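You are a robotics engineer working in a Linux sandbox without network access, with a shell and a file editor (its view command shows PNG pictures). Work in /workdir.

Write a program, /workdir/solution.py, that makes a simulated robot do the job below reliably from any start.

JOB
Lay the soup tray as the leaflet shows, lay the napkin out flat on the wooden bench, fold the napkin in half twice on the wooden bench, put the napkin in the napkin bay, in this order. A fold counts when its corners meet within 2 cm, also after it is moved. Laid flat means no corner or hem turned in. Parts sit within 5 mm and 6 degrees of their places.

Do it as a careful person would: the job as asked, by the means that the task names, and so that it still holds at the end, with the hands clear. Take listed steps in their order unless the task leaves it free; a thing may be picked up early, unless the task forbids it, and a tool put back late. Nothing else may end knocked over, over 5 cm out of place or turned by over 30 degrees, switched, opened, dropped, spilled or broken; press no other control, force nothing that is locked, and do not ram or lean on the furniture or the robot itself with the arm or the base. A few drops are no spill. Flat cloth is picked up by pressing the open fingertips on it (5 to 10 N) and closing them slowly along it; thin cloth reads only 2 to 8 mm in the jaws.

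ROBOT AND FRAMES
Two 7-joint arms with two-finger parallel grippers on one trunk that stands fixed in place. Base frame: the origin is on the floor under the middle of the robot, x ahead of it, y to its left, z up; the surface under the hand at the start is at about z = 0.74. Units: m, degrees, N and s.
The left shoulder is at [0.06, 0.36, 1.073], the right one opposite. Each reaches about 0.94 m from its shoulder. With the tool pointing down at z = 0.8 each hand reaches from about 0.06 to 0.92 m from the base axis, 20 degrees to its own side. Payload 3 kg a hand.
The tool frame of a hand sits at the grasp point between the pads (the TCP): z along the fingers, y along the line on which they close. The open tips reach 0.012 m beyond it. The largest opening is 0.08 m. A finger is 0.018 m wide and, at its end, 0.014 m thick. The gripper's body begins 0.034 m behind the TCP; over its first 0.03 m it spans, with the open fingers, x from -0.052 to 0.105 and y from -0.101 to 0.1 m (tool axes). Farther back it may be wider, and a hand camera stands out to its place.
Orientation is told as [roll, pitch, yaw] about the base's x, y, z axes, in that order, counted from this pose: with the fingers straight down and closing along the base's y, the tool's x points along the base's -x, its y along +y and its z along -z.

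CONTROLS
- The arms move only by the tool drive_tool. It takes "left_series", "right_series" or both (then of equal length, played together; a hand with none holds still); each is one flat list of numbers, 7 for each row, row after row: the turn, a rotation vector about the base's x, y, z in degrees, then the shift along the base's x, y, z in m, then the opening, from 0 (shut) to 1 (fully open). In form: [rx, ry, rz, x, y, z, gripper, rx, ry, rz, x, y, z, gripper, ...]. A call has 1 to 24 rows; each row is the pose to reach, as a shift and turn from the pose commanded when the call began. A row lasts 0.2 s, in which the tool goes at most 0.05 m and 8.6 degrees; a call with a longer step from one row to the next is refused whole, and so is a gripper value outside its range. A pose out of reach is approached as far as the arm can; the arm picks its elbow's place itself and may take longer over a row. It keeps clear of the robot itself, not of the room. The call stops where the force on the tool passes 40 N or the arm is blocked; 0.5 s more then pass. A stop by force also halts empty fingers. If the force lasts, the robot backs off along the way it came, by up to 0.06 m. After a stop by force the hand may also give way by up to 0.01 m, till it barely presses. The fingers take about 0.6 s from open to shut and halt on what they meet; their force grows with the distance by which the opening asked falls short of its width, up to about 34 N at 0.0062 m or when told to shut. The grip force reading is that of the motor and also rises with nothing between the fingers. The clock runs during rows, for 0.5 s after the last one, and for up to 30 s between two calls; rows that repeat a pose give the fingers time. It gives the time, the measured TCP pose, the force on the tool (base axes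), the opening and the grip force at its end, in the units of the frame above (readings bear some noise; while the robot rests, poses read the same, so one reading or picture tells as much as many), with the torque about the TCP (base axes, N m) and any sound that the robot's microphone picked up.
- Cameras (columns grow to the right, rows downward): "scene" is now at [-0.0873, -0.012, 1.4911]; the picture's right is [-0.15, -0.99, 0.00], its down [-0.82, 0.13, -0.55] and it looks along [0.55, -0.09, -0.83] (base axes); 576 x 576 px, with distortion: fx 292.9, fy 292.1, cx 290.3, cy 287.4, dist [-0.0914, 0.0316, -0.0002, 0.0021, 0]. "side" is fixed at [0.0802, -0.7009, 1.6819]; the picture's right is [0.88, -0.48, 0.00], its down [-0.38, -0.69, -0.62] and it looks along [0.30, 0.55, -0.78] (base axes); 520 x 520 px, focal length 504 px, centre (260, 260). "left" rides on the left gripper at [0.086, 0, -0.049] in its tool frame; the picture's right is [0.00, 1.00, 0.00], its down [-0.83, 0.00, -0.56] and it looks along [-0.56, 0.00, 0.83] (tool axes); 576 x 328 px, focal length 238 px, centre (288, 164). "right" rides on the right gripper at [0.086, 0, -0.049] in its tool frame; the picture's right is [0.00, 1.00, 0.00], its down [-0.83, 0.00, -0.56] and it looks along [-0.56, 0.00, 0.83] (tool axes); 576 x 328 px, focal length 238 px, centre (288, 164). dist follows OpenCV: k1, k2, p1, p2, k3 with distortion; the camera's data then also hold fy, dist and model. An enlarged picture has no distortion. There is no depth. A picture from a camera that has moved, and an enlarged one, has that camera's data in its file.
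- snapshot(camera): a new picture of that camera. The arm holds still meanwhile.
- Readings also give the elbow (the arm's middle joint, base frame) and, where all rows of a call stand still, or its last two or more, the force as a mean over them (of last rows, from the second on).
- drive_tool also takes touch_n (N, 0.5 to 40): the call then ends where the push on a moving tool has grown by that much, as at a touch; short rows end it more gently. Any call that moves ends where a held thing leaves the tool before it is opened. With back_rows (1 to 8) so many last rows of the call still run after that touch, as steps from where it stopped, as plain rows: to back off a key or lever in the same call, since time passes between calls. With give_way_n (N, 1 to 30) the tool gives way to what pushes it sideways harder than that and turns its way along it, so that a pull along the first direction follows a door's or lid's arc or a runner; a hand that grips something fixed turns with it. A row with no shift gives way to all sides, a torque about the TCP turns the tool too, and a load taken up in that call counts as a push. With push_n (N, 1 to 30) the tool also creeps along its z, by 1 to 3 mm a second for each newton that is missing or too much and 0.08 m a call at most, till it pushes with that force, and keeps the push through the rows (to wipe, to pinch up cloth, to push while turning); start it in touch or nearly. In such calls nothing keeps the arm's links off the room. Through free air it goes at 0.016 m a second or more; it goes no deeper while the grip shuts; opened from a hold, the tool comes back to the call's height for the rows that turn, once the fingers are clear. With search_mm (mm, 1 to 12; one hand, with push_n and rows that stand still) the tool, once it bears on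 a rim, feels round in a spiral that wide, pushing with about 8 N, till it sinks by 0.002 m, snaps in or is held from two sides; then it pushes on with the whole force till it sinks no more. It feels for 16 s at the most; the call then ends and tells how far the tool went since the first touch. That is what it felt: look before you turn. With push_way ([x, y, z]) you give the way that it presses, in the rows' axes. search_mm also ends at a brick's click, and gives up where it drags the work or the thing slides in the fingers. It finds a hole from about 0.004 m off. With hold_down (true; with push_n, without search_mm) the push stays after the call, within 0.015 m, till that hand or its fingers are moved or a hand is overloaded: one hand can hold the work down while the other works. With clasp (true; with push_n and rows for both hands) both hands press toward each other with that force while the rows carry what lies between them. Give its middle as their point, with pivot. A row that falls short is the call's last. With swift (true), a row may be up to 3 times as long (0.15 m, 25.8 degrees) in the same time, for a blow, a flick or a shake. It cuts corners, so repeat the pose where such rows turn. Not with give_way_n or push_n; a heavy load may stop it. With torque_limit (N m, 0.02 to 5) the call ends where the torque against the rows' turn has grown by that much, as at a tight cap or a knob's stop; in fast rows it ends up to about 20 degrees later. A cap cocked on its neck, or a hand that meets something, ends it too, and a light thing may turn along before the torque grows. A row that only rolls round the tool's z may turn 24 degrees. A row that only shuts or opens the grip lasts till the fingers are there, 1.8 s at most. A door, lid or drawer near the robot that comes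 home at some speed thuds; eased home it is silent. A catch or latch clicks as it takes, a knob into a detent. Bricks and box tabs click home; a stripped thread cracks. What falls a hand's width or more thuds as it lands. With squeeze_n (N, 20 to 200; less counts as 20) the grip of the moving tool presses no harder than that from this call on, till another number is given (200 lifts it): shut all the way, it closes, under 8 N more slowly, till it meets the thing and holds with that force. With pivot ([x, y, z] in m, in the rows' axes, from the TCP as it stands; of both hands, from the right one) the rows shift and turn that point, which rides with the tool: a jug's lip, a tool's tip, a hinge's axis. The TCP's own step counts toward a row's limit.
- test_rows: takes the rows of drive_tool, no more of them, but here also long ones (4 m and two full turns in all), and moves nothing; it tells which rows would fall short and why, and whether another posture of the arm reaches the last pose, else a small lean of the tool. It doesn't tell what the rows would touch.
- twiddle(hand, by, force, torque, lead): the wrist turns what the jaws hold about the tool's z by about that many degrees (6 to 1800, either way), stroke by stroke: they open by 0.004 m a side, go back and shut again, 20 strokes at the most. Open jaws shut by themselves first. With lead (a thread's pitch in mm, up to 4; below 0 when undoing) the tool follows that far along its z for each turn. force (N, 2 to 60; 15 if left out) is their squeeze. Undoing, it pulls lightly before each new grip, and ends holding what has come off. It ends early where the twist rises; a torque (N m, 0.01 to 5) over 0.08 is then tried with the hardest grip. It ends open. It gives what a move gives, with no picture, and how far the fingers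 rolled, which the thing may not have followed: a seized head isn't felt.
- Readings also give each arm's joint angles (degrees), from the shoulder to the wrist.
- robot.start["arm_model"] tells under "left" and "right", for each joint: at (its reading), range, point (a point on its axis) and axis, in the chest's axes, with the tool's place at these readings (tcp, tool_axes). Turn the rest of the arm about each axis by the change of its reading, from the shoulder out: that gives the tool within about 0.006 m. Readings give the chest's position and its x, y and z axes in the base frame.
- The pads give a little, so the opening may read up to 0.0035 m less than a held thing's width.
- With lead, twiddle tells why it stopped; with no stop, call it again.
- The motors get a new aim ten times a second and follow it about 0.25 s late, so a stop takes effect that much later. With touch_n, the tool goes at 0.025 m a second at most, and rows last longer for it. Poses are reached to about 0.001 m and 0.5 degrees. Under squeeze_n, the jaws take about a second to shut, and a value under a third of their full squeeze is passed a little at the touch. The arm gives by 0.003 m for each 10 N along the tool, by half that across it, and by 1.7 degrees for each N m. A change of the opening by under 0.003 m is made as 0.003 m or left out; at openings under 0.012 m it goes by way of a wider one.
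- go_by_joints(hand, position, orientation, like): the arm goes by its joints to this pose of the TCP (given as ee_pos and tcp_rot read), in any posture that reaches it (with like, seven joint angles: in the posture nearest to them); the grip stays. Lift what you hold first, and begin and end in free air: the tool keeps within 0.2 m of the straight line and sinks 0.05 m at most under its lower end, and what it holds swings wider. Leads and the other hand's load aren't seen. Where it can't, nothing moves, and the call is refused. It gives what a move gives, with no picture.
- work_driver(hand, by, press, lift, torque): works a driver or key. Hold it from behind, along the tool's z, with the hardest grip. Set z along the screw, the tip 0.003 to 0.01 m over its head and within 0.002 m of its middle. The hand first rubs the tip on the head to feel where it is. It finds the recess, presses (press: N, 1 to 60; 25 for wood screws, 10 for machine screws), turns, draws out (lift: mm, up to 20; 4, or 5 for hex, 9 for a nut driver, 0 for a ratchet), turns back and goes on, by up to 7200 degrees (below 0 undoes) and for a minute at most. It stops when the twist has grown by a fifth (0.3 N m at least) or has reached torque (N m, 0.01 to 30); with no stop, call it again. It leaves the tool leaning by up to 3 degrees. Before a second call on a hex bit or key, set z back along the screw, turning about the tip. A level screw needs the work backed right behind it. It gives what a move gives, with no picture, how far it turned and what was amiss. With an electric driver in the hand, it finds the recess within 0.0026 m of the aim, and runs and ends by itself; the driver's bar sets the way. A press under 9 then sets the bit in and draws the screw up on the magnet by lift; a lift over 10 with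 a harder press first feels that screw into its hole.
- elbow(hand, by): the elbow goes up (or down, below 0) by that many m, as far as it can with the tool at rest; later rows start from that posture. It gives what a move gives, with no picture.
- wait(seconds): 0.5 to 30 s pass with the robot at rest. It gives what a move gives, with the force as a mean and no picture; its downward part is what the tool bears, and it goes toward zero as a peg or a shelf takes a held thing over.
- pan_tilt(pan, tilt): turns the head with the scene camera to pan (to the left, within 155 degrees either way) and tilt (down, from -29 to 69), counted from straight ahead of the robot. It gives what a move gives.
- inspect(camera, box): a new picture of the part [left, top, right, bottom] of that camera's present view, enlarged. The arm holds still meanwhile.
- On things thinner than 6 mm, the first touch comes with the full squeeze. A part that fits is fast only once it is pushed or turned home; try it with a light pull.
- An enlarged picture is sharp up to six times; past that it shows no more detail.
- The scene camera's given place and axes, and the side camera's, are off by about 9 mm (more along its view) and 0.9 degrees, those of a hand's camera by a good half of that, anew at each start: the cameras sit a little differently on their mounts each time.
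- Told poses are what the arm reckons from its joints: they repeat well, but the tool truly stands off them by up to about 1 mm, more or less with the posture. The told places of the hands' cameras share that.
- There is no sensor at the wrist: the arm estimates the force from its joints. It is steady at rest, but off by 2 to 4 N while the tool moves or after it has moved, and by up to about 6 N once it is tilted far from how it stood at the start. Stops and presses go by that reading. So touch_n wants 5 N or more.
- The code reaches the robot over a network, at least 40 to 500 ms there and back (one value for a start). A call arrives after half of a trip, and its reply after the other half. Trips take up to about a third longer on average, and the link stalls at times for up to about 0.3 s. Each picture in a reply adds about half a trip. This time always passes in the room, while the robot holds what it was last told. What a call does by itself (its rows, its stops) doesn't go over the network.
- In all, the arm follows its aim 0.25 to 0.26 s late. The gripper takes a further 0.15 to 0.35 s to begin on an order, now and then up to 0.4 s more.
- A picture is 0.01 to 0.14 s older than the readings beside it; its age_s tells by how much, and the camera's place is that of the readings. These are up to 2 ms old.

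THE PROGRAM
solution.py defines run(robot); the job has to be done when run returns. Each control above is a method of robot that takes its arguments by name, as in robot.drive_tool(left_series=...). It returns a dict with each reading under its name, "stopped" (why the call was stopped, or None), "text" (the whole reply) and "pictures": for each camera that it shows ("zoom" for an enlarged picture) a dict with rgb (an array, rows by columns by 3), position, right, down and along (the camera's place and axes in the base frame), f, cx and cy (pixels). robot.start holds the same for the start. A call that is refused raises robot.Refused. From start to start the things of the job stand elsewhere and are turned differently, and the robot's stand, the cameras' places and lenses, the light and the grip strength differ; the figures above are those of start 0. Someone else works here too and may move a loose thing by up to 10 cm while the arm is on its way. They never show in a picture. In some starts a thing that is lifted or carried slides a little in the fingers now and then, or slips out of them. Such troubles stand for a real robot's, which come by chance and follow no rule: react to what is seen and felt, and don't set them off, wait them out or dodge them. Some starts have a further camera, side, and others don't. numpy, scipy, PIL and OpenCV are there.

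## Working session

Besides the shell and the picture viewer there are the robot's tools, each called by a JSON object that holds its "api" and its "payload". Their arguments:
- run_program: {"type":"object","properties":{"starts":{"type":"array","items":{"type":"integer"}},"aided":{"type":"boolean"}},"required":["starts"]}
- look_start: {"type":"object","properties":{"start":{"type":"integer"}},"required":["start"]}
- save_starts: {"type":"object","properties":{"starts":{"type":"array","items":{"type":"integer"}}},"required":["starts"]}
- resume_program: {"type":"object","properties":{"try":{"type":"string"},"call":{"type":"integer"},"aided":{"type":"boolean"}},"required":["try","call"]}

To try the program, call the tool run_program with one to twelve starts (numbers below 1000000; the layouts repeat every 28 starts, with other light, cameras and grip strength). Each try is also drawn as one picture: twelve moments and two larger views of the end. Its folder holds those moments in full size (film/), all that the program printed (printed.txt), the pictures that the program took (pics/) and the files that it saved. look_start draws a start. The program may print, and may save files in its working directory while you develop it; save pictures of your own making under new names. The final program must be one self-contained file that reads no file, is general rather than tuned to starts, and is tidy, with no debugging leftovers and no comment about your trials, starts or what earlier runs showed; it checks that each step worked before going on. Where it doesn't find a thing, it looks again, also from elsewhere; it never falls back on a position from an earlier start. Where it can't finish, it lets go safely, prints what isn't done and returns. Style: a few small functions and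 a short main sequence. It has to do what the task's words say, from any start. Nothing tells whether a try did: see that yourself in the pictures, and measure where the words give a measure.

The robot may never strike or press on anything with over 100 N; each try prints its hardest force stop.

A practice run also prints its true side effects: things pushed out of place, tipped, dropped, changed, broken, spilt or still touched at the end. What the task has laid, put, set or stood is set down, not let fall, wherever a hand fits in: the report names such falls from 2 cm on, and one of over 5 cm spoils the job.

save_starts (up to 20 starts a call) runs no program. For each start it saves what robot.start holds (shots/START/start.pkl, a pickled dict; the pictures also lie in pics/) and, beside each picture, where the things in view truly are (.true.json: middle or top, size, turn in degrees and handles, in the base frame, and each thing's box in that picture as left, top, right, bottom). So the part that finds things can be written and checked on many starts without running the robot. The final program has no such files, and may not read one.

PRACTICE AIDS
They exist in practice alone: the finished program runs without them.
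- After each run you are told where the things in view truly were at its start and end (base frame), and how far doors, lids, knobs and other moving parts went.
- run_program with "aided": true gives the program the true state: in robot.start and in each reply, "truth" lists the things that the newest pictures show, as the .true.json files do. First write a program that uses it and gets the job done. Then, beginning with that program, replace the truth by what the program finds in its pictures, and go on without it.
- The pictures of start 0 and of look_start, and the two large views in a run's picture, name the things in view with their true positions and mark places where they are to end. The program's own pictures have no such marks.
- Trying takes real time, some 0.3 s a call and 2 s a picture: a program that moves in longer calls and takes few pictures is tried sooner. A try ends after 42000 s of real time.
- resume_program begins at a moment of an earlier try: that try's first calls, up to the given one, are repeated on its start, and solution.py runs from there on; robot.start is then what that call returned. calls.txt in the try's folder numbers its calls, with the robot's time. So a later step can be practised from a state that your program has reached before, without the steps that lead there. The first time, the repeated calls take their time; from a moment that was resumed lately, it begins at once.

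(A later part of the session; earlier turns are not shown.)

```bash
cd /workdir && cat part/50_bench.py
```

```text
# ---------------------------------------------------------------- the bench and what stands on it

CELL, CORNER, CELLS = 0.002, np.array([-0.1, -1.0]), (650, 950)
MARGINS = (0.004, 0.007, 0.011, 0.018)
COUNTS = {"lid": 1, "bowl": 1, "tumbler": 1, "stand": 1, "coaster": 1, "shaker": 1, "dish": 3}
WARE, REST = (0.48, -0.47), {"left": np.array([0.42, 0.56, 1.02]), "right": np.array([0.42, -0.56, 1.02])}


def cells(points):
    index = np.clip(np.rint((np.asarray(points)[..., :2] - CORNER) / CELL).astype(int), 0, np.subtract(CELLS, 1))
    return index[..., 0], index[..., 1]


def disc(radius):
    reach = int(radius / CELL + 0.5)
    return np.uint8(np.hypot(*np.mgrid[-reach:reach + 1, -reach:reach + 1]) <= radius / CELL + 0.3)


def tray_points(tray):
    tops = [box((x0, y0, height), (x1, y1, height), 0.003) for x0, y0, x1, y1, height in WALLS]
    points = np.vstack([*tops, box((-0.16, -0.145, 0), (0.16, 0.145, 0), 0.005), TRAY_EDGES[:, [0, 1, 4]]])
    return np.c_[on_tray(tray, points), FLOOR + points[:, 2]]


def leaflet_body(leaflet):
    """The leaflet's sloping face and the prop behind it."""
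    across, up, _ = box((-0.21, 0, 0), (0.21, 0.4, 0), 0.005).T
    points = leaflet_points(leaflet[None], across, up)[0]
    return np.c_[points[:, :2], np.minimum(points[:, 2], BENCH + 0.267)]


def moved_with(piece, before, after):
    """The piece after the tray under it has gone from one pose to the other."""
    return piece.within(at(before, 0), turn(UP, before[2])).moved(at(after, 0), turn(UP, after[2]))


class Relief:
    """The height of what stands on the bench, cell by cell, grown sideways by each of the margins."""

    def __init__(self, ground_heights, points):
        heights = ground_heights.copy()
        np.maximum.at(heights, cells(points), points[:, 2])
        self.grown = np.array([cv2.dilate(heights, disc(margin)) for margin in MARGINS])

    def rise(self, points):
        """For each margin, how far the points would have to rise to be clear."""
        return (self.grown[(slice(None), *cells(points))] - points[:, 2]).max(1)

    def crowding(self, points):
        return np.dot(self.rise(points) > -0.001, (20, 3, 1, 0.3))


class Bench:
    """Where everything was last seen, and the moves that keep clear of it. held is the piece in the right tool's frame."""

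    def __init__(self, arms):
        self.arms, self.tray, self.leaflet, self.held, self.front, self.left = arms, None, None, None, None, None
        self.pieces, self.vacated = [], []
        self.heights = np.full(CELLS, BENCH, np.float32)
        for shoulder in SHOULDER.values():
            cv2.circle(self.heights, tuple(int(k) for k in cells(shoulder)[::-1]), int(0.11 / CELL), 1.15, -1)

    def relief(self, without=None):
        points = [np.zeros((0, 3))] + [piece.skin() for piece in self.pieces if piece is not without]
        points += [] if self.tray is None else [tray_points(self.tray)]
        points += [] if self.leaflet is None else [leaflet_body(self.leaflet)]
        return Relief(self.heights, np.vstack(points))

    def room(self, xy):
        """Whether a piece can stand here, as far as the bench's edges, the leaflet and the clutter go."""
        ahead, across = in_tray(self.leaflet, xy)
        on_bench = xy[0] > self.front + 0.012 and xy[1] < self.left - 0.012
        return on_bench and self.heights[cells(xy)] < BENCH + 0.02 and not (-0.005 < ahead < 0.25 and abs(across) < 0.21)

    def is_on_tray(self, xy):
        return np.all(abs(in_tray(self.tray, xy)) < [0.16, 0.145])

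    def levels(self, xy):
        """The heights of what a piece may stand on here."""
        return (FLOOR,) if self.is_on_tray(xy) else (BENCH, BENCH + 0.01)

    def route(self, hand, position, rotation):
        """Poses that lead up, across at the lowest safe height, and down to this pose."""
        relief, start = self.relief(), self.arms.pose(hand)
        solid = np.vstack([hand_points(self.arms.width(hand))] + ([self.held.skin()] if self.held and hand == "right" else []))
        yaws = [yaw_and_lean(hand, *pose)[0] for pose in (start, (position, rotation))]
        count = int(max(np.linalg.norm(position - start[0]) / 0.04, abs(yaws[1] - yaws[0]) / 6.5)) + 2
        straight = between(hand, start, (position, rotation), np.linspace(0, 1, count))
        level, way = BENCH, straight
        for _ in range(2):
            rises = [(p[2], relief.rise(solid @ r.T + p)[-1] + 0.015) for p, r in way]
            level = max([level] + [z + rise for z, rise in rises if rise > 0])
            way = [eased(hand, at(p, max(p[2], level)), r) for p, r in straight]
        return way[int(start[0][2] > level):] + [(position, rotation)] * int(position[2] < level)

    def travel(self, hand, position, rotation, opening=None):
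        """Move over everything on the bench to this pose, or as near to it as the arm comes with ease."""
        for _ in range(3):
            way = self.route(hand, position, rotation)
            stopped = self.arms.go(*({hand: (*pose, opening if k else None)} for k, pose in enumerate(way, len(way) == 1)))
            if not stopped or "left the tool" in stopped:
                return
            here, turned = self.arms.pose(hand)
            self.arms.go({hand: eased(hand, at(here, max(here[2], BENCH + 0.22)), turned)})
            self.arms.repose(hand, *eased(hand, at(position, max(position[2], BENCH + 0.24)), rotation))
        raise Unfinished(f"the {hand} arm cannot get to {np.round(position, 2)}")

    def rest(self, hand):
        self.travel(hand, REST[hand], tool(0), FULLY_OPEN)

    def look(self, hand):
        return self.arms.look(hand).without([self.held.moved(*self.arms.pose("right"))] if self.held else [])

    def view(self, hand, xy, span, yaw, slant, z=BENCH):
        """A picture of this place from so far away, or from as near to that as the arm gets."""
        with contextlib.suppress(Unfinished):
            self.travel(hand, *viewpoint(at(xy, z), span, yaw, slant), None if self.held else FULLY_OPEN)
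        return self.look(hand)

    def set_tray(self, tray):
        """Take this for the tray's pose; what stands on it has gone along."""
        self.pieces = [moved_with(p, self.tray, tray) if self.is_on_tray(p.middle) else p for p in self.pieces]
        self.tray = tray

    def find_tray(self, hand):
        """Find the tray, and by it this camera's true place on its mount and the colour of the bench's wood."""
        arms, side = self.arms, 1 if hand == "right" else -1
        for xy in ((0.45, -0.05), (0.45, -0.25), (0.45, 0.1), (0.38, -0.1)):
            overview = self.view(hand, xy, 0.48, 0, 0)
            tray, _, quality = fit_tray(search_tray(overview), [overview])
            note("tray searched", tray, quality)  # DEV
            if quality > 0.3:
                self.set_tray(tray)
                yaw = heading(at(tray, 0) - SHOULDER[hand])
                views = [overview] + [self.view(hand, tray, span, yaw + side * a, slant) for span, a, slant in ((0.34, 60, 15), (0.26, -90, 20))]
                views = [view.without(self.pieces) for view in views]
                tray, mount, quality = fit_tray(tray, views, arms.mount[hand], (0.014, 0.01, 0.006, 0.003, 0.002))
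                note_tray("tray", tray, quality, mount)  # DEV
                if quality > 0.5:
                    self.set_tray(tray)
                    arms.mount[hand], arms.wood[hand] = mount, arms.wood[hand] + wood_tint(overview, tray)
                    return
        raise Unfinished("the tray was not found")

    def find_edges(self):
        """Where the bench ends in front and on the left: lines that two views agree on, with no bright wood beyond."""
        corner, step, rises = np.array([0.18, self.tray[1] + 0.26]), np.repeat([-1.0, 1.0], 4), []
        for middle in ((0.25, 0.1), (0.32, 0.18)):
            view = self.view("left", corner + middle, 0.45, 0, 0)
            wood = ground(view, ramp(view.tint.sum(2), -0.2, 0) * ramp(view.light, -1.4, -0.4), BENCH, corner, (170, 260), CELL)
            rises.append([np.correlate(np.median(wood[:110, :130], axis=1), step), np.correlate(np.median(wood[90:], axis=0), -step)])
        self.front, self.left = corner + CELL * np.array([np.minimum(*rise).argmax() + 4 for rise in zip(*rises)])
        note("edges", self.front, self.left)  # DEV

    def follow_tray(self, hand, view):
        """Bring the tray's pose up to date by this view, or seek the tray anew if it has been moved."""
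        tray, _, quality = fit_tray(self.tray, [view.without(self.pieces)], reaches=(0.005, 0.002, 0.001), slack=(0.002, 0.002, 0.3))
        note_tray("local", tray, quality)  # DEV
        if quality > 0.45:
            self.set_tray(tray)
        else:
            self.find_tray(hand)

    def find_leaflet(self):
        self.leaflet = search_leaflet([self.view("right", (0.72, y), 0.5, yaw, 42) for y, yaw in ((-0.02, 0), (-0.2, 0))])
        note_leaflet(self.leaflet)  # DEV

    def note_clutter(self, views):
        """Enter the tableware's board and the cloth that lies about, both more yellow than the bench."""
        for yellow, z, top in ((0.14, 0.01, 0.01), (0.44, 0.03, 0.06)):
            seen = [ground(view, view.free, BENCH + z, CORNER, CELLS, CELL) for view in views]
            shown = [ground(view, view.free & (view.tint[..., 1] > yellow), BENCH + z, CORNER, CELLS, CELL) for view in views]
            patch = cv2.morphologyEx(np.uint8(sum(shown) > 0.6 * sum(seen)), cv2.MORPH_OPEN, disc(0.012))
            self.heights = np.maximum(self.heights, BENCH + top * patch.astype(np.float32))

    def missing(self):
        return {kind: count - have for kind, count in COUNTS.items() if (have := sum(p.kind == kind for p in self.pieces)) < count}

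    def find_pieces(self, near):
        """Look round this place, then over the rest of the bench, till every piece is found."""
        places = [(near, 0.42, 0), (near, 0.32, 35), (WARE, 0.42, 20), (self.tray, 0.42, 0), ((0.6, -0.55), 0.42, 0),
                  ((0.4, -0.65), 0.42, 0), ((0.45, 0.1), 0.42, 35)]
        for xy, span, yaw in places:
            if not self.missing():
                return
            views = [self.view("right", xy, span, yaw + a, slant) for a, slant in ((90, 25), (0, 0), (-70, 25))]
            self.note_clutter(views)
            for kind, count in self.missing().items():
                self.pieces += search_pieces(kind, count, views, self, xy, 1.6 * span)
        if self.missing():
            raise Unfinished("not found: " + ", ".join(self.missing()))

    def beside(self, piece):
        """The pieces but this one and those that it stands on or under."""
        return [other for other in self.pieces if distance(other.middle, piece.middle) > 0.02]

    def seen_again(self, piece, view):
        """The piece as this view shows it, or None if it is no longer about there."""
        view = view.without(self.beside(piece))
        fit = fit_piece(piece, [view], SLIDING, (0.005, 0.003, 0.002))
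        fit.colour = coloured_share(fit, [view])
        note_piece("again", fit, piece)  # DEV
        return fit if convincing(fit) and np.linalg.norm(fit.middle - piece.middle) < 0.012 else None

    def refresh(self, piece, view):
        """The piece as this view shows it; if it is gone, it is sought and None returned."""
        seen = self.seen_again(piece, view)
        if seen:
            self.pieces[self.pieces.index(piece)] = seen
        else:
            self.seek([piece])
        return seen

    def check_pieces(self, view, pieces):
        """Seek again those of these pieces that this view should show where they were, and does not."""
        self.seek([piece for piece in pieces
                   if view.without(self.beside(piece)).sees(piece.skin()).mean() > 0.7 and not self.seen_again(piece, view)])

    def measure(self, piece):
        """Fit the piece anew from three sides, or else seek it."""
        yaw = heading(piece.middle - SHOULDER["right"]) + 30
        views = [self.view("right", piece.middle, 0.24, yaw + a, 25, piece.middle[2]).without(self.beside(piece)) for a in (80, 0, -80)]
        fit = best_fit(piece.kind, piece.middle, [piece.lowest()], views)
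        note_piece("measured", fit, piece)  # DEV
        if convincing(fit):
            self.pieces[self.pieces.index(piece)] = fit
        else:
            self.seek([piece])

    def seek(self, gone):
        self.pieces = [piece for piece in self.pieces if piece not in gone]
        if gone:
            self.find_pieces(gone[0].middle)
```

```bash
cd /workdir && cat part/60_laying.py part/90_main.py; cat dev/t34.py dev/t32.py dev/full_run.py
```

```text
# ---------------------------------------------------------------- laying the tray

# The width of what the pads hold of each piece, and where they may hold it: how high above the foot, how far off the axis.
WIDTHS = {"coaster": 0.058, "stand": 0.007, "bowl": 0.007, "lid": 0.026, "dish": 0.051, "shaker": 0.034, "tumbler": 0.055}
HOLDS = {"coaster": [(0.0135, 0), (0.016, 0)], "stand": [(0.021, 0.0415), (0.021, -0.0415)], "bowl": [(0.053, 0.048), (0.053, -0.048)],
         "lid": [(0.036, 0)], "dish": [(0.028, 0)], "shaker": [(0.030, 0), (0.020, 0)], "tumbler": [(0.055, 0), (0.040, 0)]}
BOWL_WALL_SLOPE = 5
# The leaflet's steps: the piece, the ring that it goes in or over, and the height of its foot above the tray's floor.
LAYING = [("coaster", "coaster", 0), ("stand", "stand", 0), ("bowl", "stand", 0.0045), ("lid", "stand", 0.0605),
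          ("dish", "dish 1", 0), ("dish", "dish 2", 0), ("dish", "dish 3", 0), ("shaker", "shaker", 0), ("tumbler", "coaster", 0.010)]


def place_of(bench, step):
    """The piece as it is to stand: over its ring, drawn a little towards what it stands on."""
    kind, ring, height = step
    middle = on_tray(bench.tray, RINGS[ring])
    below = [p.middle[:2] for p in bench.pieces if p.kind != kind and p.lowest() < FLOOR + height and distance(p.middle, middle) < 0.005]
    return Piece(kind, at(np.mean([middle] + below[-1:], axis=0), FLOOR + height + SHAPES[kind].height / 2))


def is_in_place(piece, place):
    return piece.kind == place.kind and np.linalg.norm(piece.middle - place.middle) < 0.004 and piece.tilt() < 4.5


def grip_pose(piece, hold, lean, spin):
    """The tool's pose with its pads on the piece, turned by spin round its axis and by lean round the closing line."""
    height, offset = hold
    level = piece.axes @ tool(spin)
    rotation = level @ turn([1, 0, 0], np.sign(offset) * BOWL_WALL_SLOPE * (piece.kind == "bowl")) @ turn([0, 1, 0], lean)
    return piece.level(height) + offset * level[:, 1] - 0.005 * rotation[:, 2], rotation


def best_spin(relief, piece, hold, lean, play):
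    """The cost, pose and opening of the best way round to hold the piece like this."""
    best = (np.inf, None, None)
    for spin in range(0, 360, 6):
        position, rotation = grip_pose(piece, hold, lean, spin)
        slope, steep = abs(angle(rotation[:, 1], UP) - 90), angle(rotation[:, 2], -UP)
        if slope < 20 and steep < 52:
            effort = max(strain("right", position + height * UP, rotation) for height in (0, 0.02))
            for gap in play:
                opening = min(WIDTHS[piece.kind] + gap, FULLY_OPEN)
                cost = relief.crowding(hand_points(opening) @ rotation.T + position) + (play[0] - gap) / 0.008
                cost += 2 * effort ** 2 + 20 * (effort > 1) + slope / 8 + (steep / 30) ** 2
                cost += abs(np.subtract(*yaw_and_lean("right", position, rotation)[:2])) / 300
                best = min(best, (cost, (position, rotation), opening), key=lambda option: option[0])
    return best


def plan_move(bench, piece, places, leans):
    """The cheapest way to take the piece to one of these (cost, place): cost, grip, opening, place and last pose."""
    relief, holds, best = bench.relief(without=piece), HOLDS[piece.kind], (40,)
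    grips = [(*best_spin(relief, piece, hold, lean, (0.018, 0.010)), hold, lean) for hold in holds for lean in leans]
    for cost, grip, opening, hold, lean in sorted(grips, key=lambda option: option[0]):
        cost += hold[0] != holds[0][0]
        for extra, place in places:
            if cost + extra < best[0]:
                more, pose, _ = best_spin(relief, place, hold, lean, (0.009,))
                best = min(best, (cost + extra + more, grip, opening, place, pose), key=lambda plan: plan[0])
    return best


def spare_places(bench, piece):
    """Free places, each with its cost, where the piece can be stood up, stood up all but a little, or laid down anew."""
    relief, places = bench.relief(without=piece), []
    for spot in [*bench.vacated, at(on_tray(bench.tray, BAY), FLOOR)]:
        axes = [(0, UP)] + [(tip / 6, turn(at(towards(a), 0), tip) @ UP) for tip in (8, 16) for a in range(0, 360, 45)]
        axes += [(13, turn(UP, a) @ piece.axis) for a in range(0, 360, 45) if distance(piece.middle, spot) > 0.05]
        for cost, axis in axes:
            place = Piece(piece.kind, spot, axis)
            place = Piece(piece.kind, spot + (spot[2] - place.lowest()) * UP, axis)
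            if relief.rise(place.skin() + 0.005 * UP)[2] < 0:
                places.append((cost, place))
    return sorted(places, key=lambda option: option[0])


def choose_move(bench, piece, place):
    plan = plan_move(bench, piece, [(0, place)], range(-36, 37, 6) if piece.tilt() > 30 else (0, -12, 12, -24, 24))
    if plan[0] > 12:
        plan = min(plan, plan_move(bench, piece, spare_places(bench, piece), range(-132, 133, 12)), key=lambda plan: plan[0])
    note("plan", piece.kind, plan[0], plan[1:] and (plan[1][0], yaw_and_lean("right", *plan[1]), plan[2], plan[3].middle, plan[3].tilt(), yaw_and_lean("right", *plan[4])))  # DEV
    if plan[0] > 24:
        raise Unfinished(f"there is no room to take hold of the {piece.kind}")
    return plan[1:]


def close_view(bench, piece, rotation):
    """Look at the piece from close by, with the hand turned as for the grip."""
    yaw = yaw_and_lean("right", piece.middle, rotation)[0]
    span = 0.13 + piece.shape.radius
    poses = [viewpoint(piece.middle, span, yaw, slant) for slant in (25, 15, 35, 5, 45)]
    relief = bench.relief()
    pose = min(poses, key=lambda pose: max(stretch("right", *pose), 0.75) + relief.crowding(hand_points(FULLY_OPEN) @ pose[1].T + pose[0]))
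    lift = max(0, relief.rise(hand_points(FULLY_OPEN) @ pose[1].T + pose[0])[-1] + 0.016)
    bench.travel("right", pose[0] + lift * UP, pose[1], FULLY_OPEN)
    return bench.arms.look("right")


def descend(arms, hand, position, rotation, beyond=0.0):
    """Go gently down to this pose, or till something is touched. Returns how far above it the tool stopped."""
    arms.go({hand: (position - beyond * UP, rotation)}, step=0.002 if beyond else 0.005, touch_n=7)
    return arms.pose(hand)[0][2] - position[2]


def has_hold(arms, kind):
    return abs(arms.width("right") - WIDTHS[kind] + 0.001) < min(0.006, 0.6 * WIDTHS[kind])


def let_go(arms, opening):
    """Open the fingers and draw them up clear of the piece."""
    position, rotation = arms.pose("right")
    arms.go({"right": (position, rotation, opening)}, rows=2, hold=2)
    arms.go({"right": (position + 0.025 * unit(UP - (UP @ rotation[:, 1]) * rotation[:, 1]), rotation)}, step=0.015)


def pick(bench, piece, grip, opening):
    """Take hold of the piece, and tell whether that worked."""
    arms, (position, rotation) = bench.arms, grip
    way_in = unit(UP - (UP @ rotation[:, 1]) * rotation[:, 1])
    depth = (piece.skin() @ way_in).max() - position @ way_in + 0.02
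    bench.travel("right", *eased("right", position + (depth + 0.015) * way_in, rotation), opening)
    arms.go({"right": (position + 0.02 * way_in, rotation, opening)}, step=0.02, touch_n=8)
    if not arms.is_at("right", position + 0.02 * way_in, rotation) or descend(arms, "right", position, rotation) > 0.005:
        let_go(arms, opening)
        return False
    held = piece.within(position + rotation @ ((arms.pose("right")[0] - position) @ rotation * [1, 0, 1]), rotation)
    arms.go({"right": (None, None, WIDTHS[piece.kind] + 0.004)})
    arms.shut(["right"])
    note("gripped", piece.kind, arms.width("right"), arms.state["right_grip_force"])  # DEV
    if not has_hold(arms, piece.kind):
        let_go(arms, opening)
        return False
    bench.pieces.remove(piece)
    bench.held = held
    if piece.kind == "lid" and piece.tilt() < 1 and not bench.is_on_tray(piece.middle):
        bench.vacated.append(piece.level(0))
    return True


def pose_for(held, place, rotation):
    """The tool's pose, turned about like this, that has the held piece in this place."""
    rotation = swing(rotation @ held.axis, place.axis) @ rotation
    return place.middle - rotation @ held.middle, rotation


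def put(bench, place, rotation):
    """Carry the held piece to its place, by the tray as seen on arrival, and set it down.

    Returns the piece as it should stand now, or None if it was lost, and whether it went all the way down.
    """
    arms, held, goes_on_tray = bench.arms, bench.held, bench.is_on_tray(place.middle)
    for _ in range(3):
        position, rotation = pose_for(held, place, rotation)
        bench.travel("right", *eased("right", position + 0.06 * UP, rotation))
        before = bench.tray
        if goes_on_tray and has_hold(arms, held.kind):
            bench.follow_tray("right", bench.look("right"))
            place = moved_with(place, before, bench.tray)
        if not has_hold(arms, held.kind):
            bench.held = None
            return None, False
        if distance(before, bench.tray) < 0.01:
            break
    position, rotation = pose_for(held, place, rotation)
    arms.go({"right": (position + 0.025 * UP, rotation)}, step=0.02, hold=1, touch_n=8)
    short = descend(arms, "right", position, rotation, 0.004)
    note("set down", held.kind, short, arms.pose("right")[0] - position)  # DEV
    bench.held, lost = None, not has_hold(arms, held.kind)
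    let_go(arms, min(WIDTHS[held.kind] + 0.009, FULLY_OPEN))
    if 1 < place.tilt() < 30:
        return Piece(place.kind, at(place.level(0), place.lowest() + place.shape.height / 2)), False
    return place, abs(short) < 0.0025 and place.tilt() < 1 and not lost


def move_piece(bench, piece, place):
    """One try at taking the piece to its place. Afterwards the bench knows where it is."""
    grip, *_ = choose_move(bench, piece, place)
    piece = bench.refresh(piece, close_view(bench, piece, grip[1]))
    if not piece:
        return
    grip, opening, target, (_, rotation) = choose_move(bench, piece, place)
    if not pick(bench, piece, grip, opening):
        return bench.measure(piece)
    placed, seated = put(bench, target, rotation)
    if not placed:
        return bench.find_pieces((bench.arms.pose("right")[0] + piece.middle) / 2)
    bench.pieces.append(placed)
    seen = seated and bench.seen_again(placed, close_view(bench, placed, rotation))
    if seen and distance(seen.middle, placed.middle) < 0.003:
        bench.pieces[-1] = seen
    else:
        bench.measure(placed)


def lay_piece(bench, step):
    """One step of the leaflet, tried till the piece is seen in its place."""
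    def nearest():
        earlier = [place_of(bench, other) for other in LAYING[:LAYING.index(step)] if other[0] == step[0]]
        loose = [p for p in bench.pieces if p.kind == step[0] and all(distance(p.middle, q.middle) > 0.015 for q in earlier)]
        return min(loose, key=lambda piece: distance(piece.middle, place_of(bench, step).middle))

    for tries in itertools.count():
        if is_in_place(nearest(), place_of(bench, step)):
            return
        if tries == 10:
            raise Unfinished(f"the {step[0]} could not be put in its place")
        bench.check_pieces(bench.view("right", nearest().middle, 0.33, 20, 5), [p for p in bench.pieces if not bench.is_on_tray(p.middle)])
        move_piece(bench, nearest(), place_of(bench, step))


def check_tray(bench):
    """Look over the laid tray, and lay again what no longer stands in its place."""
    view = bench.view("right", bench.tray, 0.36, heading(at(bench.tray, 0) - SHOULDER["right"]), 10)
    bench.follow_tray("right", view)
    for piece in [piece for piece in bench.pieces if piece.kind in ("lid", "dish", "shaker", "tumbler")]:
        seen = bench.seen_again(piece, view)
        if piece in bench.pieces and not (seen and distance(seen.middle, piece.middle) < 0.004):
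            bench.measure(piece)
    for step in LAYING:
        lay_piece(bench, step)


def lay_tray(bench):
    for step in LAYING:
        lay_piece(bench, step)
    check_tray(bench)


# ---------------------------------------------------------------- the job

def look_round(bench):
    """Find the tray with each hand's camera, the bench's edges, the leaflet and the tableware."""
    bench.rest("right")
    bench.find_tray("left")
    bench.find_edges()
    bench.rest("left")
    bench.find_tray("right")
    bench.find_leaflet()
    bench.find_pieces(WARE)


def stand_clear(bench):
    """Set down whatever is still held and take both hands away."""
    arms = bench.arms
    if bench.held:
        descend(arms, "right", at(arms.pose("right")[0], BENCH + 0.012), arms.pose("right")[1])
        let_go(arms, min(WIDTHS[bench.held.kind] + 0.009, FULLY_OPEN))
        bench.held = None
    for step in (withdraw, lambda bench: bench.rest("right"), lambda bench: bench.rest("left")):
        with contextlib.suppress(Unfinished):
            step(bench)


def run(robot):
    bench = Bench(Arms(robot))
    steps = [(look_round, "find the things"), (lay_tray, "lay the tray"),
             (serve_napkin, "lay the napkin flat, fold it twice and put it in its bay"), (check_tray, "check the tray once more")]
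    try:
        while steps:
            steps[0][0](bench)
            note_step(bench, steps[0][1])  # DEV
            steps.pop(0)
    except (Unfinished, robot.Refused) as trouble:
        print(f"Stopped, because {trouble}. Not done:", "; ".join(name for _, name in steps))
    stand_clear(bench)
"""best_fit of every true dish in every search triple / measure triple"""
import sys,re; A=sys.argv[1:]; sys.argv=['x']
import os; os.environ['OFFLINE']='0'
exec(open('/workdir/dev/lib.py').read())
last=[]
def note(*a):
    if a[0]=='   upright': last[:]=a[2:]
kind=A[0]
for d in sorted(sum((glob.glob('/workdir/runs/%s*'%a) for a in A[1:]),[])):
    run=d.split('/')[-1]; L=open(d+'/log.txt').read()
    if '  leaflet' not in L: continue
    tr=[(int(re.findall(r'  view (\d+)',L[:L.index('  leaflet')])[-1])+3,None)]
    tr+=[(int(re.findall(r'  view (\d+)',L[:m.start()])[-1]),np.array(m[1].split(),float)) for m in re.finditer(r'measured %s \[(.*?)\]'%kind,L)][:3]
    for n,near in tr:
        V=[getview(run,n+k) for k in(-2,-1,0)]; TT=[t for t in DEV['truth'] if t['name'] in KIND]; out=''
        for t in TT:
            c=np.array(t['centre'])
            if KIND[t['name']]!=kind or (near is not None and distance(near,c)>.02): continue
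            others=[Piece(KIND[o['name']],o['centre']) for o in TT if o is not t and o['tilt']<5 and distance(o['centre'],c)>.02]
            W=[v.without(others) for v in V]; last[:]=[]
            on=abs(c[2]-SHAPES[kind].height/2-FLOOR)<.005 and c[1]>-.31
            p=best_fit(kind,c[:2]+np.random.RandomState(n).uniform(-.003,.003,2),(FLOOR,) if on else (BENCH,BENCH+.01),W)
            e=1000*np.linalg.norm(p.middle-c)
            if t['tilt'] or p.tilt()>.1 or e>2.5 or near is not None: out+=' | t%d: t%.0f e%.1f m%.2f c%.2f'%(t['tilt'],p.tilt(),e,p.match,p.colour)+(' [r%.2f t%.0f dm%.2f dz%.1f]'%(last[0],last[1],last[3],1000*last[4][2]) if last else '')
        if out: print(run,n,'M' if near is not None else 'S',out,flush=True)
"""replay edges, the first search and seen_again on saved views"""
import sys,re; A=sys.argv[1:]; sys.argv=['x']
import os; os.environ['OFFLINE']='0'
exec(open('/workdir/dev/lib.py').read())
import collections
class A0: pass
S=collections.defaultdict(list)
_np=note_piece
def note_piece(tag,p,before=None):
    T=[t for t in DEV['truth'] if KIND.get(t['name'])==p.kind]
    if T:
        t=min(T,key=lambda t:distance(t['centre'],p.middle)); S[p.kind,tag].append((p.match,p.colour,1000*np.linalg.norm(p.middle-t['centre']),cur))
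for d in sorted(sum((glob.glob('/workdir/runs/%s*'%a) for a in A[1:]),[])):
    run=d.split('/')[-1]; L=open(d+'/log.txt').read(); cur=run
    nv=lambda key:int(re.findall(r'  view (\d+)',L[:L.index(key)])[-1])
    b=Bench(None); b.tray=np.array(re.search(r'  tray \[(.*?)\]',L)[1].split(),float); b.leaflet=np.array(re.search(r'  leaflet \[(.*?)\]',L)[1].split(),float)
    b.front,b.left=.23,.6
    if '\nedges' in L:
        V=[getview(run,nv('\nedges')+k) for k in(-1,0)]; b.view=lambda *a:V.pop(0); b.find_edges()
    out='%s edges %.3f %.3f'%(run,b.front,b.left)
    if 's' in A[0]:
        n=nv('  leaflet'); V=[getview(run,n+k) for k in(1,2,3)]; b.note_clutter(V)
        for kind,count in b.missing().items(): b.pieces+=search_pieces(kind,count,V,b,WARE,1.6*.42)
        for p in b.pieces:
            t=min((t for t in DEV['truth'] if KIND.get(t['name'])==p.kind),key=lambda t:distance(t['centre'],p.middle)); e=1000*np.linalg.norm(p.middle-t['centre'])
            if e>3 or abs(p.tilt()-t['tilt'])>6: out+=' %s e%.0f t%.0f/%d m%.2f'%(p.kind,e,p.tilt(),t['tilt'],p.match)
        out+=' missing %s'%b.missing()
    if 'a' in A[0]:
        for n in range(nv('  leaflet')+4,nv('STEP lay the tray') if 'STEP lay the tray' in L else min(55,len(glob.glob(d+'/view*.pkl'))),2):
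            v=getview(run,n); cur=(run,n)
            P=[Piece(KIND[t['name']],t['centre']) for t in DEV['truth'] if t['name'] in KIND and t['tilt']<1]; b.pieces=P
            for p in P:
                if p.kind in('dish','lid','bowl') and not any(q.middle[2]>p.middle[2] and distance(q.middle,p.middle)<.02 for q in P) and v.without(b.beside(p)).sees(p.skin()).mean()>.7 and v.scale(p.middle)>500: b.seen_again(p,v)
    print(out,flush=True)
for k in sorted(S):
    t=np.array([x[:3] for x in S[k] if x[2]<5]); f=sorted([x for x in S[k] if x[2]>20],key=lambda x:-x[0]-.5*x[1])[:3]
    print(k,len(t),'m',np.percentile(t[:,0],[0,3,10,50]).round(2),'c',np.percentile(t[:,1],[0,3,10,50]).round(2),'false',[(round(x[0],2),round(float(x[1]),2)) for x in f])
def start_no(robot):
    return _STARTS.get(tuple(float(x) for x in np.round(robot.start['left_ee_pos'],3)),0)
_run=run
def run(robot):
    _D['watch']=True; _D['limit']=1050; s=start_no(robot); _D['snaps']=('in bay',)
    KNOB['aside']=(0.045,0.033)[_ORDER.index(s)%2 if s in _ORDER else 0]; note('start',s,KNOB)
    robot.pan_tilt(pan=10,tilt=52)
    try: _run(robot); note('END')
    except Exception:
        import traceback; note('CRASH',traceback.format_exc())
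_ORDER=[2,4,6,8,9,10,14,16,17,18,19,23]
_STARTS={(0.496, 0.175, 1.02): 0, (0.518, 0.177, 1.041): 1, (0.601, 0.231, 1.052): 2, (0.539, 0.196, 1.068): 3, (0.577, 0.224, 1.039): 4, (0.5, 0.152, 0.999): 5, (0.602, 0.341, 1.073): 6, (0.406, 0.056, 1.067): 7, (0.508, 0.179, 1.046): 8, (0.632, 0.28, 1.065): 9, (0.546, 0.287, 1.076): 10, (0.437, 0.278, 1.038): 11, (0.613, 0.281, 1.048): 12, (0.541, 0.272, 1.045): 13, (0.594, 0.186, 0.999): 14, (0.601, 0.212, 1.014): 15, (0.477, 0.274, 1.029): 16, (0.605, 0.242, 1.035): 17, (0.596, 0.336, 0.978): 18, (0.629, 0.187, 1.016): 19, (0.54, 0.174, 1.031): 20, (0.581, 0.255, 1.047): 21, (0.65, 0.253, 1.061): 22, (0.619, 0.213, 0.978): 23, (0.637, 0.162, 1.003): 24, (0.577, 0.165, 1.036): 25, (0.564, 0.221, 0.999): 26, (0.492, 0.18, 1.069): 27}
```

```bash
cd /workdir && cat part/70_napkin.py part/80_holding.py
```

```text
# ---------------------------------------------------------------- seeing the napkin

SIDE, PIXEL = 0.30, 0.001


class Sheet:
    """The napkin as seen from straight above. Its outline runs anticlockwise, in steps of 4 mm."""

    def __init__(self, view, middle, z):
        self.view, self.corner = view, np.asarray(middle[:2]) - 0.4
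        tint, free = (ground(view, image, z, self.corner, (800, 800), PIXEL) for image in (view.tint, view.free))
        self.white = ramp(tint[..., 0], 0.8, 0.2).astype(np.float32)
        red = cv2.morphologyEx(np.uint8((tint[..., 0] > 0.4) & (tint[..., 1] < 0.05)) & free, cv2.MORPH_OPEN, np.ones((3, 3)))
        cloth = (tint[..., 0] - 2 * tint[..., 1] > 0.36) & cv2.dilate(red, disc(0.014)) & free
        cloth = cv2.morphologyEx(cloth, cv2.MORPH_CLOSE, disc(0.014))
        rim = max(cv2.findContours(cloth, cv2.RETR_EXTERNAL, cv2.CHAIN_APPROX_NONE)[0], key=cv2.contourArea, default=np.zeros((1, 1, 2), int))
        self.mask = cv2.fillPoly(np.zeros_like(cloth), [rim], 1)
        self.share = self.mask.sum() * (PIXEL / SIDE) ** 2
        self.whole = not (cv2.dilate(self.mask, disc(0.008)) > free).any()
        rim = gaussian_filter1d(self.corner + PIXEL * rim[:, 0, ::-1], 2.5, axis=0, mode="wrap")
        run = np.r_[0, np.cumsum(np.linalg.norm(np.diff(rim, axis=0), axis=1))]
        self.outline = np.array([np.interp(np.arange(0, run[-1] + 1e-6, 0.004), run, rim[:, k]) for k in (0, 1)]).T
        self.inward = unit(np.roll(self.outline, -2, 0) - np.roll(self.outline, 2, 0))[:, ::-1] * [-1, 1]
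        self.middle = (self.outline.min(0) + self.outline.max(0)) / 2

    def sample(self, image, xy):
        return map_coordinates(image, np.moveaxis((xy - self.corner) / PIXEL, -1, 0), order=1)

    def hems(self):
        """How much each place of the outline is a hem: red at first, with a white line running along behind."""
        depths = np.arange(0.008, 0.043, 0.002)
        inward = unit(gaussian_filter1d(self.inward, 2, axis=0, mode="wrap"))
        across = self.sample(self.white * self.mask, self.outline[:, None] + depths[:, None] * inward[:, None])
        across = uniform_filter1d(across, 10, axis=0, mode="wrap")
        return ramp(across[:, depths > 0.024].max(1) - across[:, depths < 0.021].max(1), 0.2, 0.5)

    def grain(self):
        """How much each place of the outline runs along the lines of the pattern."""
        dx, dy = np.gradient(cv2.GaussianBlur(self.white, (0, 0), 2)) * cv2.erode(self.mask, disc(0.012))
        size, bearing = np.hypot(dx, dy), 4 * np.arctan2(dy, dx)
        total, cos, sin = (self.sample(cv2.GaussianBlur(size * part, (0, 0), 12), self.outline + 0.02 * self.inward)
                           for part in (1, np.cos(bearing), np.sin(bearing)))
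        bearing = 4 * np.arctan2(*gaussian_filter1d(self.inward, 3, axis=0, mode="wrap").T[::-1])
        return ramp((cos * np.cos(bearing) + sin * np.sin(bearing)) / (total + 1e-6), 0.1, 0.5)

    def tips(self):
        """The square corners of the outline that look like the napkin's own: {place in the outline: point}."""
        outline, depths, tips = self.outline, np.arange(0.006, 0.058, 0.002), {}
        lines = [np.exp(-((depths - margin) / 0.005) ** 2) for margin in np.arange(0.024, 0.043, 0.003)]
        jut = ((np.roll(outline, 8, 0) / 2 + np.roll(outline, -8, 0) / 2 - outline) * self.inward).sum(1)
        for k in np.flatnonzero((jut > 0.012) & (jut == maximum_filter1d(jut, 11, mode="wrap"))):
            ahead, behind = (outline[(k + way * np.array([3, 7, 12])) % len(outline)] for way in (1, -1))
            a, b = unit(ahead[2] - ahead[0]), unit(behind[2] - behind[0])
            if 55 < angle(a, b) < 125:
                point = ahead[1] + a * np.linalg.solve(np.c_[a, -b], behind[1] - ahead[1])[0]
                white = self.sample(self.white * self.mask, point + depths[:, None, None] * a + depths[:, None] * b)
                if max(np.corrcoef(white.ravel(), np.maximum.outer(p, q).ravel())[0, 1] for p in lines for q in lines) > 0.62:
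                    tips[k] = point
        return tips

    def corner_near(self, xy, ways):
        """The corner about here between the edges that face these two ways, or None."""
        axes = towards(np.array(ways)).T
        near = (self.outline - xy) @ axes.T
        near = near[abs(near).max(1) < 0.08]
        tip = near[near.sum(1).argmax()] if len(near) else np.ones(2)
        return xy + near[np.linalg.norm(near - tip, axis=1) < 0.009].max(0) @ axes if abs(tip).max() < 0.05 else None

    def corners(self, line):
        """The corners of the quadrangle that fits the outline, anticlockwise; the first side runs about along line."""
        slope = -cv2.minAreaRect(np.float32(self.outline * [1000, -1000]))[2]
        slope += 90 * round((line - slope) / 90)
        lines = []
        for a in slope + np.arange(0, 360, 90):
            along, depth = (self.outline @ np.array([towards(a), towards(a + 90)]).T).T
            along, depth = ramp(along, along.min(), along.max()), ramp(depth, depth.min(), depth.max())
            side = self.outline[(abs(along - 0.5) < 0.36) & (depth < 0.4)]
            dx, dy, x, y = cv2.fitLine(np.float32(side * 1000), cv2.DIST_HUBER, 2, 0.01, 0.01)[:, 0]
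            lines.append(np.cross([x / 1000, y / 1000, 1], [dx, dy, 0]))
        crossings = np.cross(np.roll(lines, 1, axis=0), lines)
        return crossings[:, :2] / crossings[:, 2:]


def look_at_napkin(bench, xy, span=0.42):
    """The napkin as the left camera shows it from above, sought from this place on."""
    for place in (xy, (0.75, bench.left - 0.2), (0.45, bench.left - 0.22), bench.tray, (0.8, bench.left - 0.25)):
        for _ in range(5):
            slant = np.clip((place[0] - 0.55) * 120, 0, 30)
            view = bench.view("left", np.add(place[:2], (0.1 * span, 0)), span, 0, slant)
            sheet = Sheet(view.without(bench.pieces), place, FLOOR if bench.is_on_tray(place) else BENCH + 0.001)
            note_sheet(sheet)  # DEV
            if sheet.share < 0.06:
                break
            if sheet.whole and distance(sheet.middle, place) < 0.12:
                return sheet
            place, span = sheet.middle + 0.5 * (not sheet.whole) * (sheet.middle - place[:2]), min(span + 0.03, 0.5)
        else:
            return sheet
    raise Unfinished("the napkin was not found")


# ---------------------------------------------------------------- handling the napkin

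# The fingers, opened by GAPE, gather a pleat that is PLEAT wide, FOOT from the hem and INSET from the corner.
GAPE, PLEAT, FOOT, INSET = 0.046, 0.038, 0.019, 0.011
PUSH, FIRM_PUSH = 9, 16
DROP = SIDE - PLEAT - FOOT
HANG = DROP + 0.035
STANDBY = (np.array([0.38, -0.18, 1.03]), tool(60))


def fingertips(xy, z, rotation, way=0, tilt=0):
    """The pose with the fingertips z above this place of the bench and the hand leant by tilt towards way."""
    rotation = turn(at(towards(way + 90), 0), tilt) @ rotation
    return at(xy, BENCH + z) - 0.012 * rotation[:, 2], rotation


class Hold:
    """Both hands at a hem, half a span from its middle. line runs from right to left hand, way out over the hem."""

    def __init__(self, middle, line, side, half):
        self.middle, self.line, self.side, self.half, self.way = np.asarray(middle), line, side, half, line + 90 * side
        self.ends = dict(zip(HANDS, middle + half * np.outer([1, -1], towards(line))))

    @classmethod
    def between(cls, a, b, inset=0.0):
        """The hold on the hem from a to b that has the cloth on its left."""
        line = (heading(b - a) + 22) % 180 - 22
        return cls((a + b) / 2, line, -np.sign(towards(line) @ (b - a)), distance(a, b) / 2 - inset)

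    def to(self, middle, line):
        return Hold(middle, line, self.side, self.half)

    def wider(self, by):
        return Hold(self.middle, self.line, self.side, self.half + by)

    def corners(self):
        return dict(zip(HANDS, self.middle + (self.half + INSET) * np.outer([1, -1], towards(self.line))))

    def poses(self, out=0.0, z=0.0, tilt=0, opening=0.0):
        """The inner fingers behind the pleat, or so far out from there. The hands lean apart for room and reach."""
        poses = {}
        for hand, outward in zip(HANDS, (self.line, self.line + 180)):
            xy = self.ends[hand] + (out + opening / 2 - PLEAT - FOOT) * towards(self.way)
            lean = max(15 * ramp(self.half, 0.11, 0.06), 20 * ramp(distance(xy, SHOULDER[hand]), 0.765, 0.83),
                       22 * ramp(self.half, 0.125, 0.09) * ramp(self.line, 85, 60) * (z > 0.085))
            pose = fingertips(xy - 0.009 * min(lean / 10, 1) * towards(outward), z + 0.009 * np.sin(np.radians(lean)),
                              tool(outward + 180, -lean), self.way, tilt)
            poses[hand] = eased(hand, *pose) if z > 0.05 else pose
        return poses

    def astride(self, z, tilt=0):
        """The open fingers over the place of the pleat."""
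        return self.poses((PLEAT - GAPE) / 2, z, tilt, GAPE)

    def __str__(self):  # DEV
        return _fmt((self.middle, float(self.line), int(self.side), self.half))  # DEV


def awkwardness(relief, poses):
    """The cost of these poses by room, by reach, and by how near the right hand is to the left shoulder."""
    cost = 0
    for hand, (position, rotation) in poses.items():
        strained = strain(hand, position, rotation)
        cost += relief.crowding(hand_points(GAPE) @ rotation.T + position) + 1.5 * strained ** 2 + 40 * max(strained - 0.9, 0)
    return cost + (150 * max(0.34 - off_left_shoulder(*poses["right"]), 0) if "right" in poses else 0)


def off_left_shoulder(position, rotation):
    return min(distance(position - back * rotation[:, 2], SHOULDER["left"]) for back in (0, 0.207))


def effort(relief, poses):
    """The cost of pressing in these poses; near its shoulder the left arm judders when it presses."""
    return awkwardness(relief, poses) + 150 * max(0.475 - off_left_shoulder(*poses["left"]), 0)


def crossing(hold, out=0.0):
    """The cost of the right arm's coming near the left one, with the hands so far out from this hold."""
    x, y = hold.middle + (out - PLEAT - FOOT) * towards(hold.way)
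    excess = [(y - 0.26 - 0.0042 * hold.line) / 0.025, (x - 0.56 - 0.006 * hold.line) / 0.03, (20 - hold.line) / 20, (hold.line - 120) / 20]
    return np.sum(np.maximum(excess, 0) ** 2)


def hold_effort(relief, hold):
    return effort(relief, hold.astride(0.008)) + crossing(hold)


def hang_effort(hold, out):
    """The cost of holding the napkin up so far out from this hold."""
    stretched = max(stretch(hand, *pose) for hand, pose in hold.poses(out, HANG).items())
    return 40 * max(stretched - 0.75, 0) + crossing(hold, out) / 2


def is_free(bench, relief, points, margin):
    """Whether all these places are on the bare bench."""
    on_bench = (points[:, 0] > bench.front + margin) & (points[:, 1] < bench.left - margin)
    return on_bench.all() and relief.grown[(-1, *cells(points))].max() < BENCH + 0.005


def creases(corners):
    """The holds that pinch the flat napkin up along one of its two middle lines, to be drawn out to either side."""
    middles = (corners + np.roll(corners, -1, 0)) / 2
    holds = [Hold.between(middles[k], middles[k - 2], INSET) for k in range(4)]
    return [hold.to(hold.middle + (FOOT + PLEAT / 2) * towards(hold.way), hold.line) for hold in holds]


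def survey(bench):
    """The places where the napkin can be spread: for each, by the way that a hem faces, its cost, its hold and the cost of halving it."""
    relief, squares = bench.relief(), []
    points = box((-0.155, -0.155, 0), (0.155, 0.155, 0), 0.03)
    for x, y, slope in itertools.product(np.arange(0.18, 0.4, 0.025), np.arange(0.18, 0.46, 0.025), range(0, 90, 10)):
        middle = np.array([bench.front + x, bench.left - y])
        if is_free(bench, relief, on_tray([*middle, slope], points), 0.015):
            corners = middle + SIDE / 2 ** 0.5 * towards(slope - 45 + np.arange(0, 360, 90)).T
            hems = [Hold.between(corners[k], corners[k - 3], INSET) for k in range(4)]
            halving = [hold_effort(relief, hold) for hold in creases(corners)[:2]]
            squares.append({slope + 90 * k: (hold_effort(relief, hem), hem, halving[k % 2]) for k, hem in enumerate(hems)})
    require(squares, "there is no room on the bench for the napkin")
    return squares


def holding(arms):
    return [hand for hand in HANDS if 0.0006 < arms.width(hand) < 0.012 and arms.opening[hand] == 0]


def hover(bench, poses, opening):
    """Bring the hands to these poses from above, one after the other and each in its natural posture."""
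    arms, middle = bench.arms, np.mean([position for position, _ in poses.values()], axis=0)
    for hand, (position, rotation) in poses.items():
        above = eased(hand, at(position + 0.05 * unit(position - middle), BENCH + 0.17), rotation)
        bench.travel(hand, *above, opening)
        arms.repose(hand, *above)
    lower = {hand: (at(position, max(position[2], BENCH + 0.06)), rotation) for hand, (position, rotation) in poses.items()}
    require(not arms.go(lower, poses, hold=1), "the hands cannot get to the napkin")


def press(arms, hands):
    """Let the fingertips sink from just above the cloth till they bear on it."""
    for rows, push in ((5, 7), (3, PUSH), (3, PUSH), (3, PUSH), (3, PUSH)):
        before = [arms.pose(hand)[0][2] for hand in hands]
        require(not arms.go({hand: () for hand in hands}, rows=rows, push_n=push), "the fingers met something hard")
        if push == PUSH and all(z - arms.pose(hand)[0][2] < 0.0015 or arms.state[hand + "_contact_force"][2] > 7 for z, hand in zip(before, hands)):
            return


def work_fingers(arms, hands, opening, outward, push=PUSH):
    """Open or close the fingers slowly while they press; with outward, only the finger on that side moves."""
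    goal = {}
    for hand in hands:
        position, rotation = arms.pose(hand)
        goal[hand] = position + (opening - arms.opening[hand]) / 2 * (rotation[:2, 1] @ outward) * rotation[:, 1], None, opening
    arms.go(goal, rows=10, hold=2 * (opening > 0.012), push_n=push)


def pinch(arms, hands, outward):
    """Press the open fingertips on the cloth, close them slowly along it and grip what they have gathered."""
    press(arms, hands)
    work_fingers(arms, hands, 0.008, outward)
    arms.go({hand: (arms.pose(hand)[0] + 0.001 * UP, None, 0.0) for hand in hands}, hold=2)
    if any(arms.state[hand + "_grip_force"] < 15 for hand in hands):
        arms.go({hand: (arms.pose(hand)[0] + 0.002 * UP,) for hand in hands}, hold=3)
    if weak := [hand for hand in holding(arms) if arms.state[hand + "_grip_force"] < 8]:
        arms.go({hand: (None, None, 0.014) for hand in weak}, hold=1)
        arms.go({hand: (None, None, 0.0) for hand in weak}, hold=4)
        note("WEAK", weak, [arms.state[hand + "_grip_force"] for hand in weak])  # DEV
    note_cloth(arms, "pinched")  # DEV
    arms.misses = 0 if holding(arms) == list(hands) else arms.misses + 1
    if arms.misses and len(hands) == 2:
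        press(arms, hands)
        work_fingers(arms, hands, GAPE, outward)
    require(not arms.misses, "the fingers missed the napkin")


def withdraw(bench):
    """Set down any cloth that is still held, open the fingers, and take the hands up and the right one away."""
    arms, relief, held = bench.arms, bench.relief(), holding(bench.arms)
    if held:
        poses = {hand: arms.pose(hand) for hand in held}
        drop = -max(relief.rise(hand_points(GAPE) @ r.T + p)[1] for p, r in poses.values()) - 0.006
        arms.go({hand: (position - max(drop, 0) * UP,) for hand, (position, _) in poses.items()}, step=0.03)
        arms.go({hand: (None, None, 0.03) for hand in held}, rows=3)
    low = {hand: arms.pose(hand) for hand in HANDS if arms.pose(hand)[0][2] < BENCH + 0.12}
    if low:
        arms.go(*({hand: (at(position, BENCH + heights[hand]) - 0.02 * rotation[:, 2],) for hand, (position, rotation) in low.items()}
                  for heights in ({"left": 0.08, "right": 0.08}, {"left": 0.17, "right": 0.11})), rows=2)
    if arms.pose("right")[0][1] > STANDBY[0][1] + 0.02:
        bench.travel("right", *STANDBY)


def aim_at_corners(bench, hold):
    """The hold on the two corners that the hands' cameras show about at those of this one."""
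    corners = [Sheet(bench.look(hand), xy, BENCH + 0.001).corner_near(xy, (hold.way, heading(xy - hold.middle)))
               for hand, xy in hold.corners().items()]
    note_corners(hold, corners)  # DEV
    require(all(corner is not None for corner in corners), "the napkin's corners are not where they should be")
    return Hold((corners[0] + corners[1]) / 2, heading(corners[0] - corners[1]), hold.side, distance(*corners) / 2 - INSET)


def take(arms, hold, outward):
    """Pinch up a pleat with both hands; after a miss, with more weight on one finger or the other."""
    tilt = (0, 0.7, -0.7)[arms.misses % 3]
    require(not arms.go(hold.astride(0.012, tilt), hold=1), "the hands cannot get to the napkin")
    pinch(arms, HANDS, outward)


def carry(arms, hold, end, out, height):
    """Turn the hold till the arms do not cross, lift the napkin to this height, and bring it so far out from this end."""
    way = [hold.poses(z=0.04)]
    if hold.line < (55 if height > 0.2 else 35):
        pivot = hold.ends["right"] + 0.3 * (end.middle - hold.middle)
        way += [hold.to(pivot + hold.half * towards(line), line).poses(z=0.09) for line in np.linspace(hold.line, 60, 4)[1:]]
        hold = hold.to(pivot + hold.half * towards(60), 60)
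    start = hold.to(hold.middle - (height - 0.2) * 0.7 * towards(hold.way), hold.line)
    shift = end.middle + out * towards(end.way) - start.middle
    shares = np.linspace(0, 1, int(max(abs(end.line - start.line) / 15, np.linalg.norm(shift) / 0.08)) + 2)
    way += [end.to(start.middle + s * shift, start.line + s * (end.line - start.line)).poses(z=height) for s in shares]
    if arms.go(*way, step=0.04, hold=2) and holding(arms) == list(HANDS):
        arms.go(way[-1], step=0.04)
    note_cloth(arms, "hang")  # DEV
    if holding(arms) != list(HANDS) or max(distance(arms.pose(hand)[0], way[-1][hand][0]) for hand in HANDS) > 0.025:
        arms.go(start.poses(z=min(arms.pose("left")[0][2] - BENCH, height)), step=0.04)
        raise Unfinished("the napkin could not be carried")


def draw_taut(arms, end, out):
    """Move the hands apart till the hem between them is taut. Returns the hold with that span."""
    def span(poses):
        return distance(*(position for position, _ in poses))

    wide = end.wider(min(0.03, SIDE / 2 - INSET + 0.008 - end.half))
    arms.go(wide.poses(out, HANG), step=0.0015, touch_n=5)
    note("taut", end.half, (span(map(arms.pose, HANDS)) - span(end.poses(out, HANG).values())) / 2, arms.state["stopped"] is not None)  # DEV
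    return wide.wider((span(map(arms.pose, HANDS)) - span(wide.poses(out, HANG).values())) / 2 - 0.001)


def set_down(arms, end):
    """Set the held hem down with its foot outwards, step back with the inner fingers, and draw the pleat flat with the outer ones."""
    way, outward = [(-0.008, 0.032, -20), (0, 0.022, -20), (0, 0.011, -20), (0, 0.007, 5)], towards(end.way)
    stopped = arms.go(*(end.poses(*step) for step in way), step=0.02, hold=1)
    require(not stopped and holding(arms) == list(HANDS), "the napkin could not be set down")
    press(arms, HANDS)
    work_fingers(arms, HANDS, 0.036, -outward)
    level = {hand: (arms.pose(hand)[0] + at(0.001 * outward, -0.002), rotation) for hand, (_, rotation) in end.poses().items()}
    arms.go(level, rows=3, hold=3, push_n=FIRM_PUSH)
    work_fingers(arms, HANDS, 0.078, outward, FIRM_PUSH)
    note_snap(arms, "opened", end)  # DEV
```

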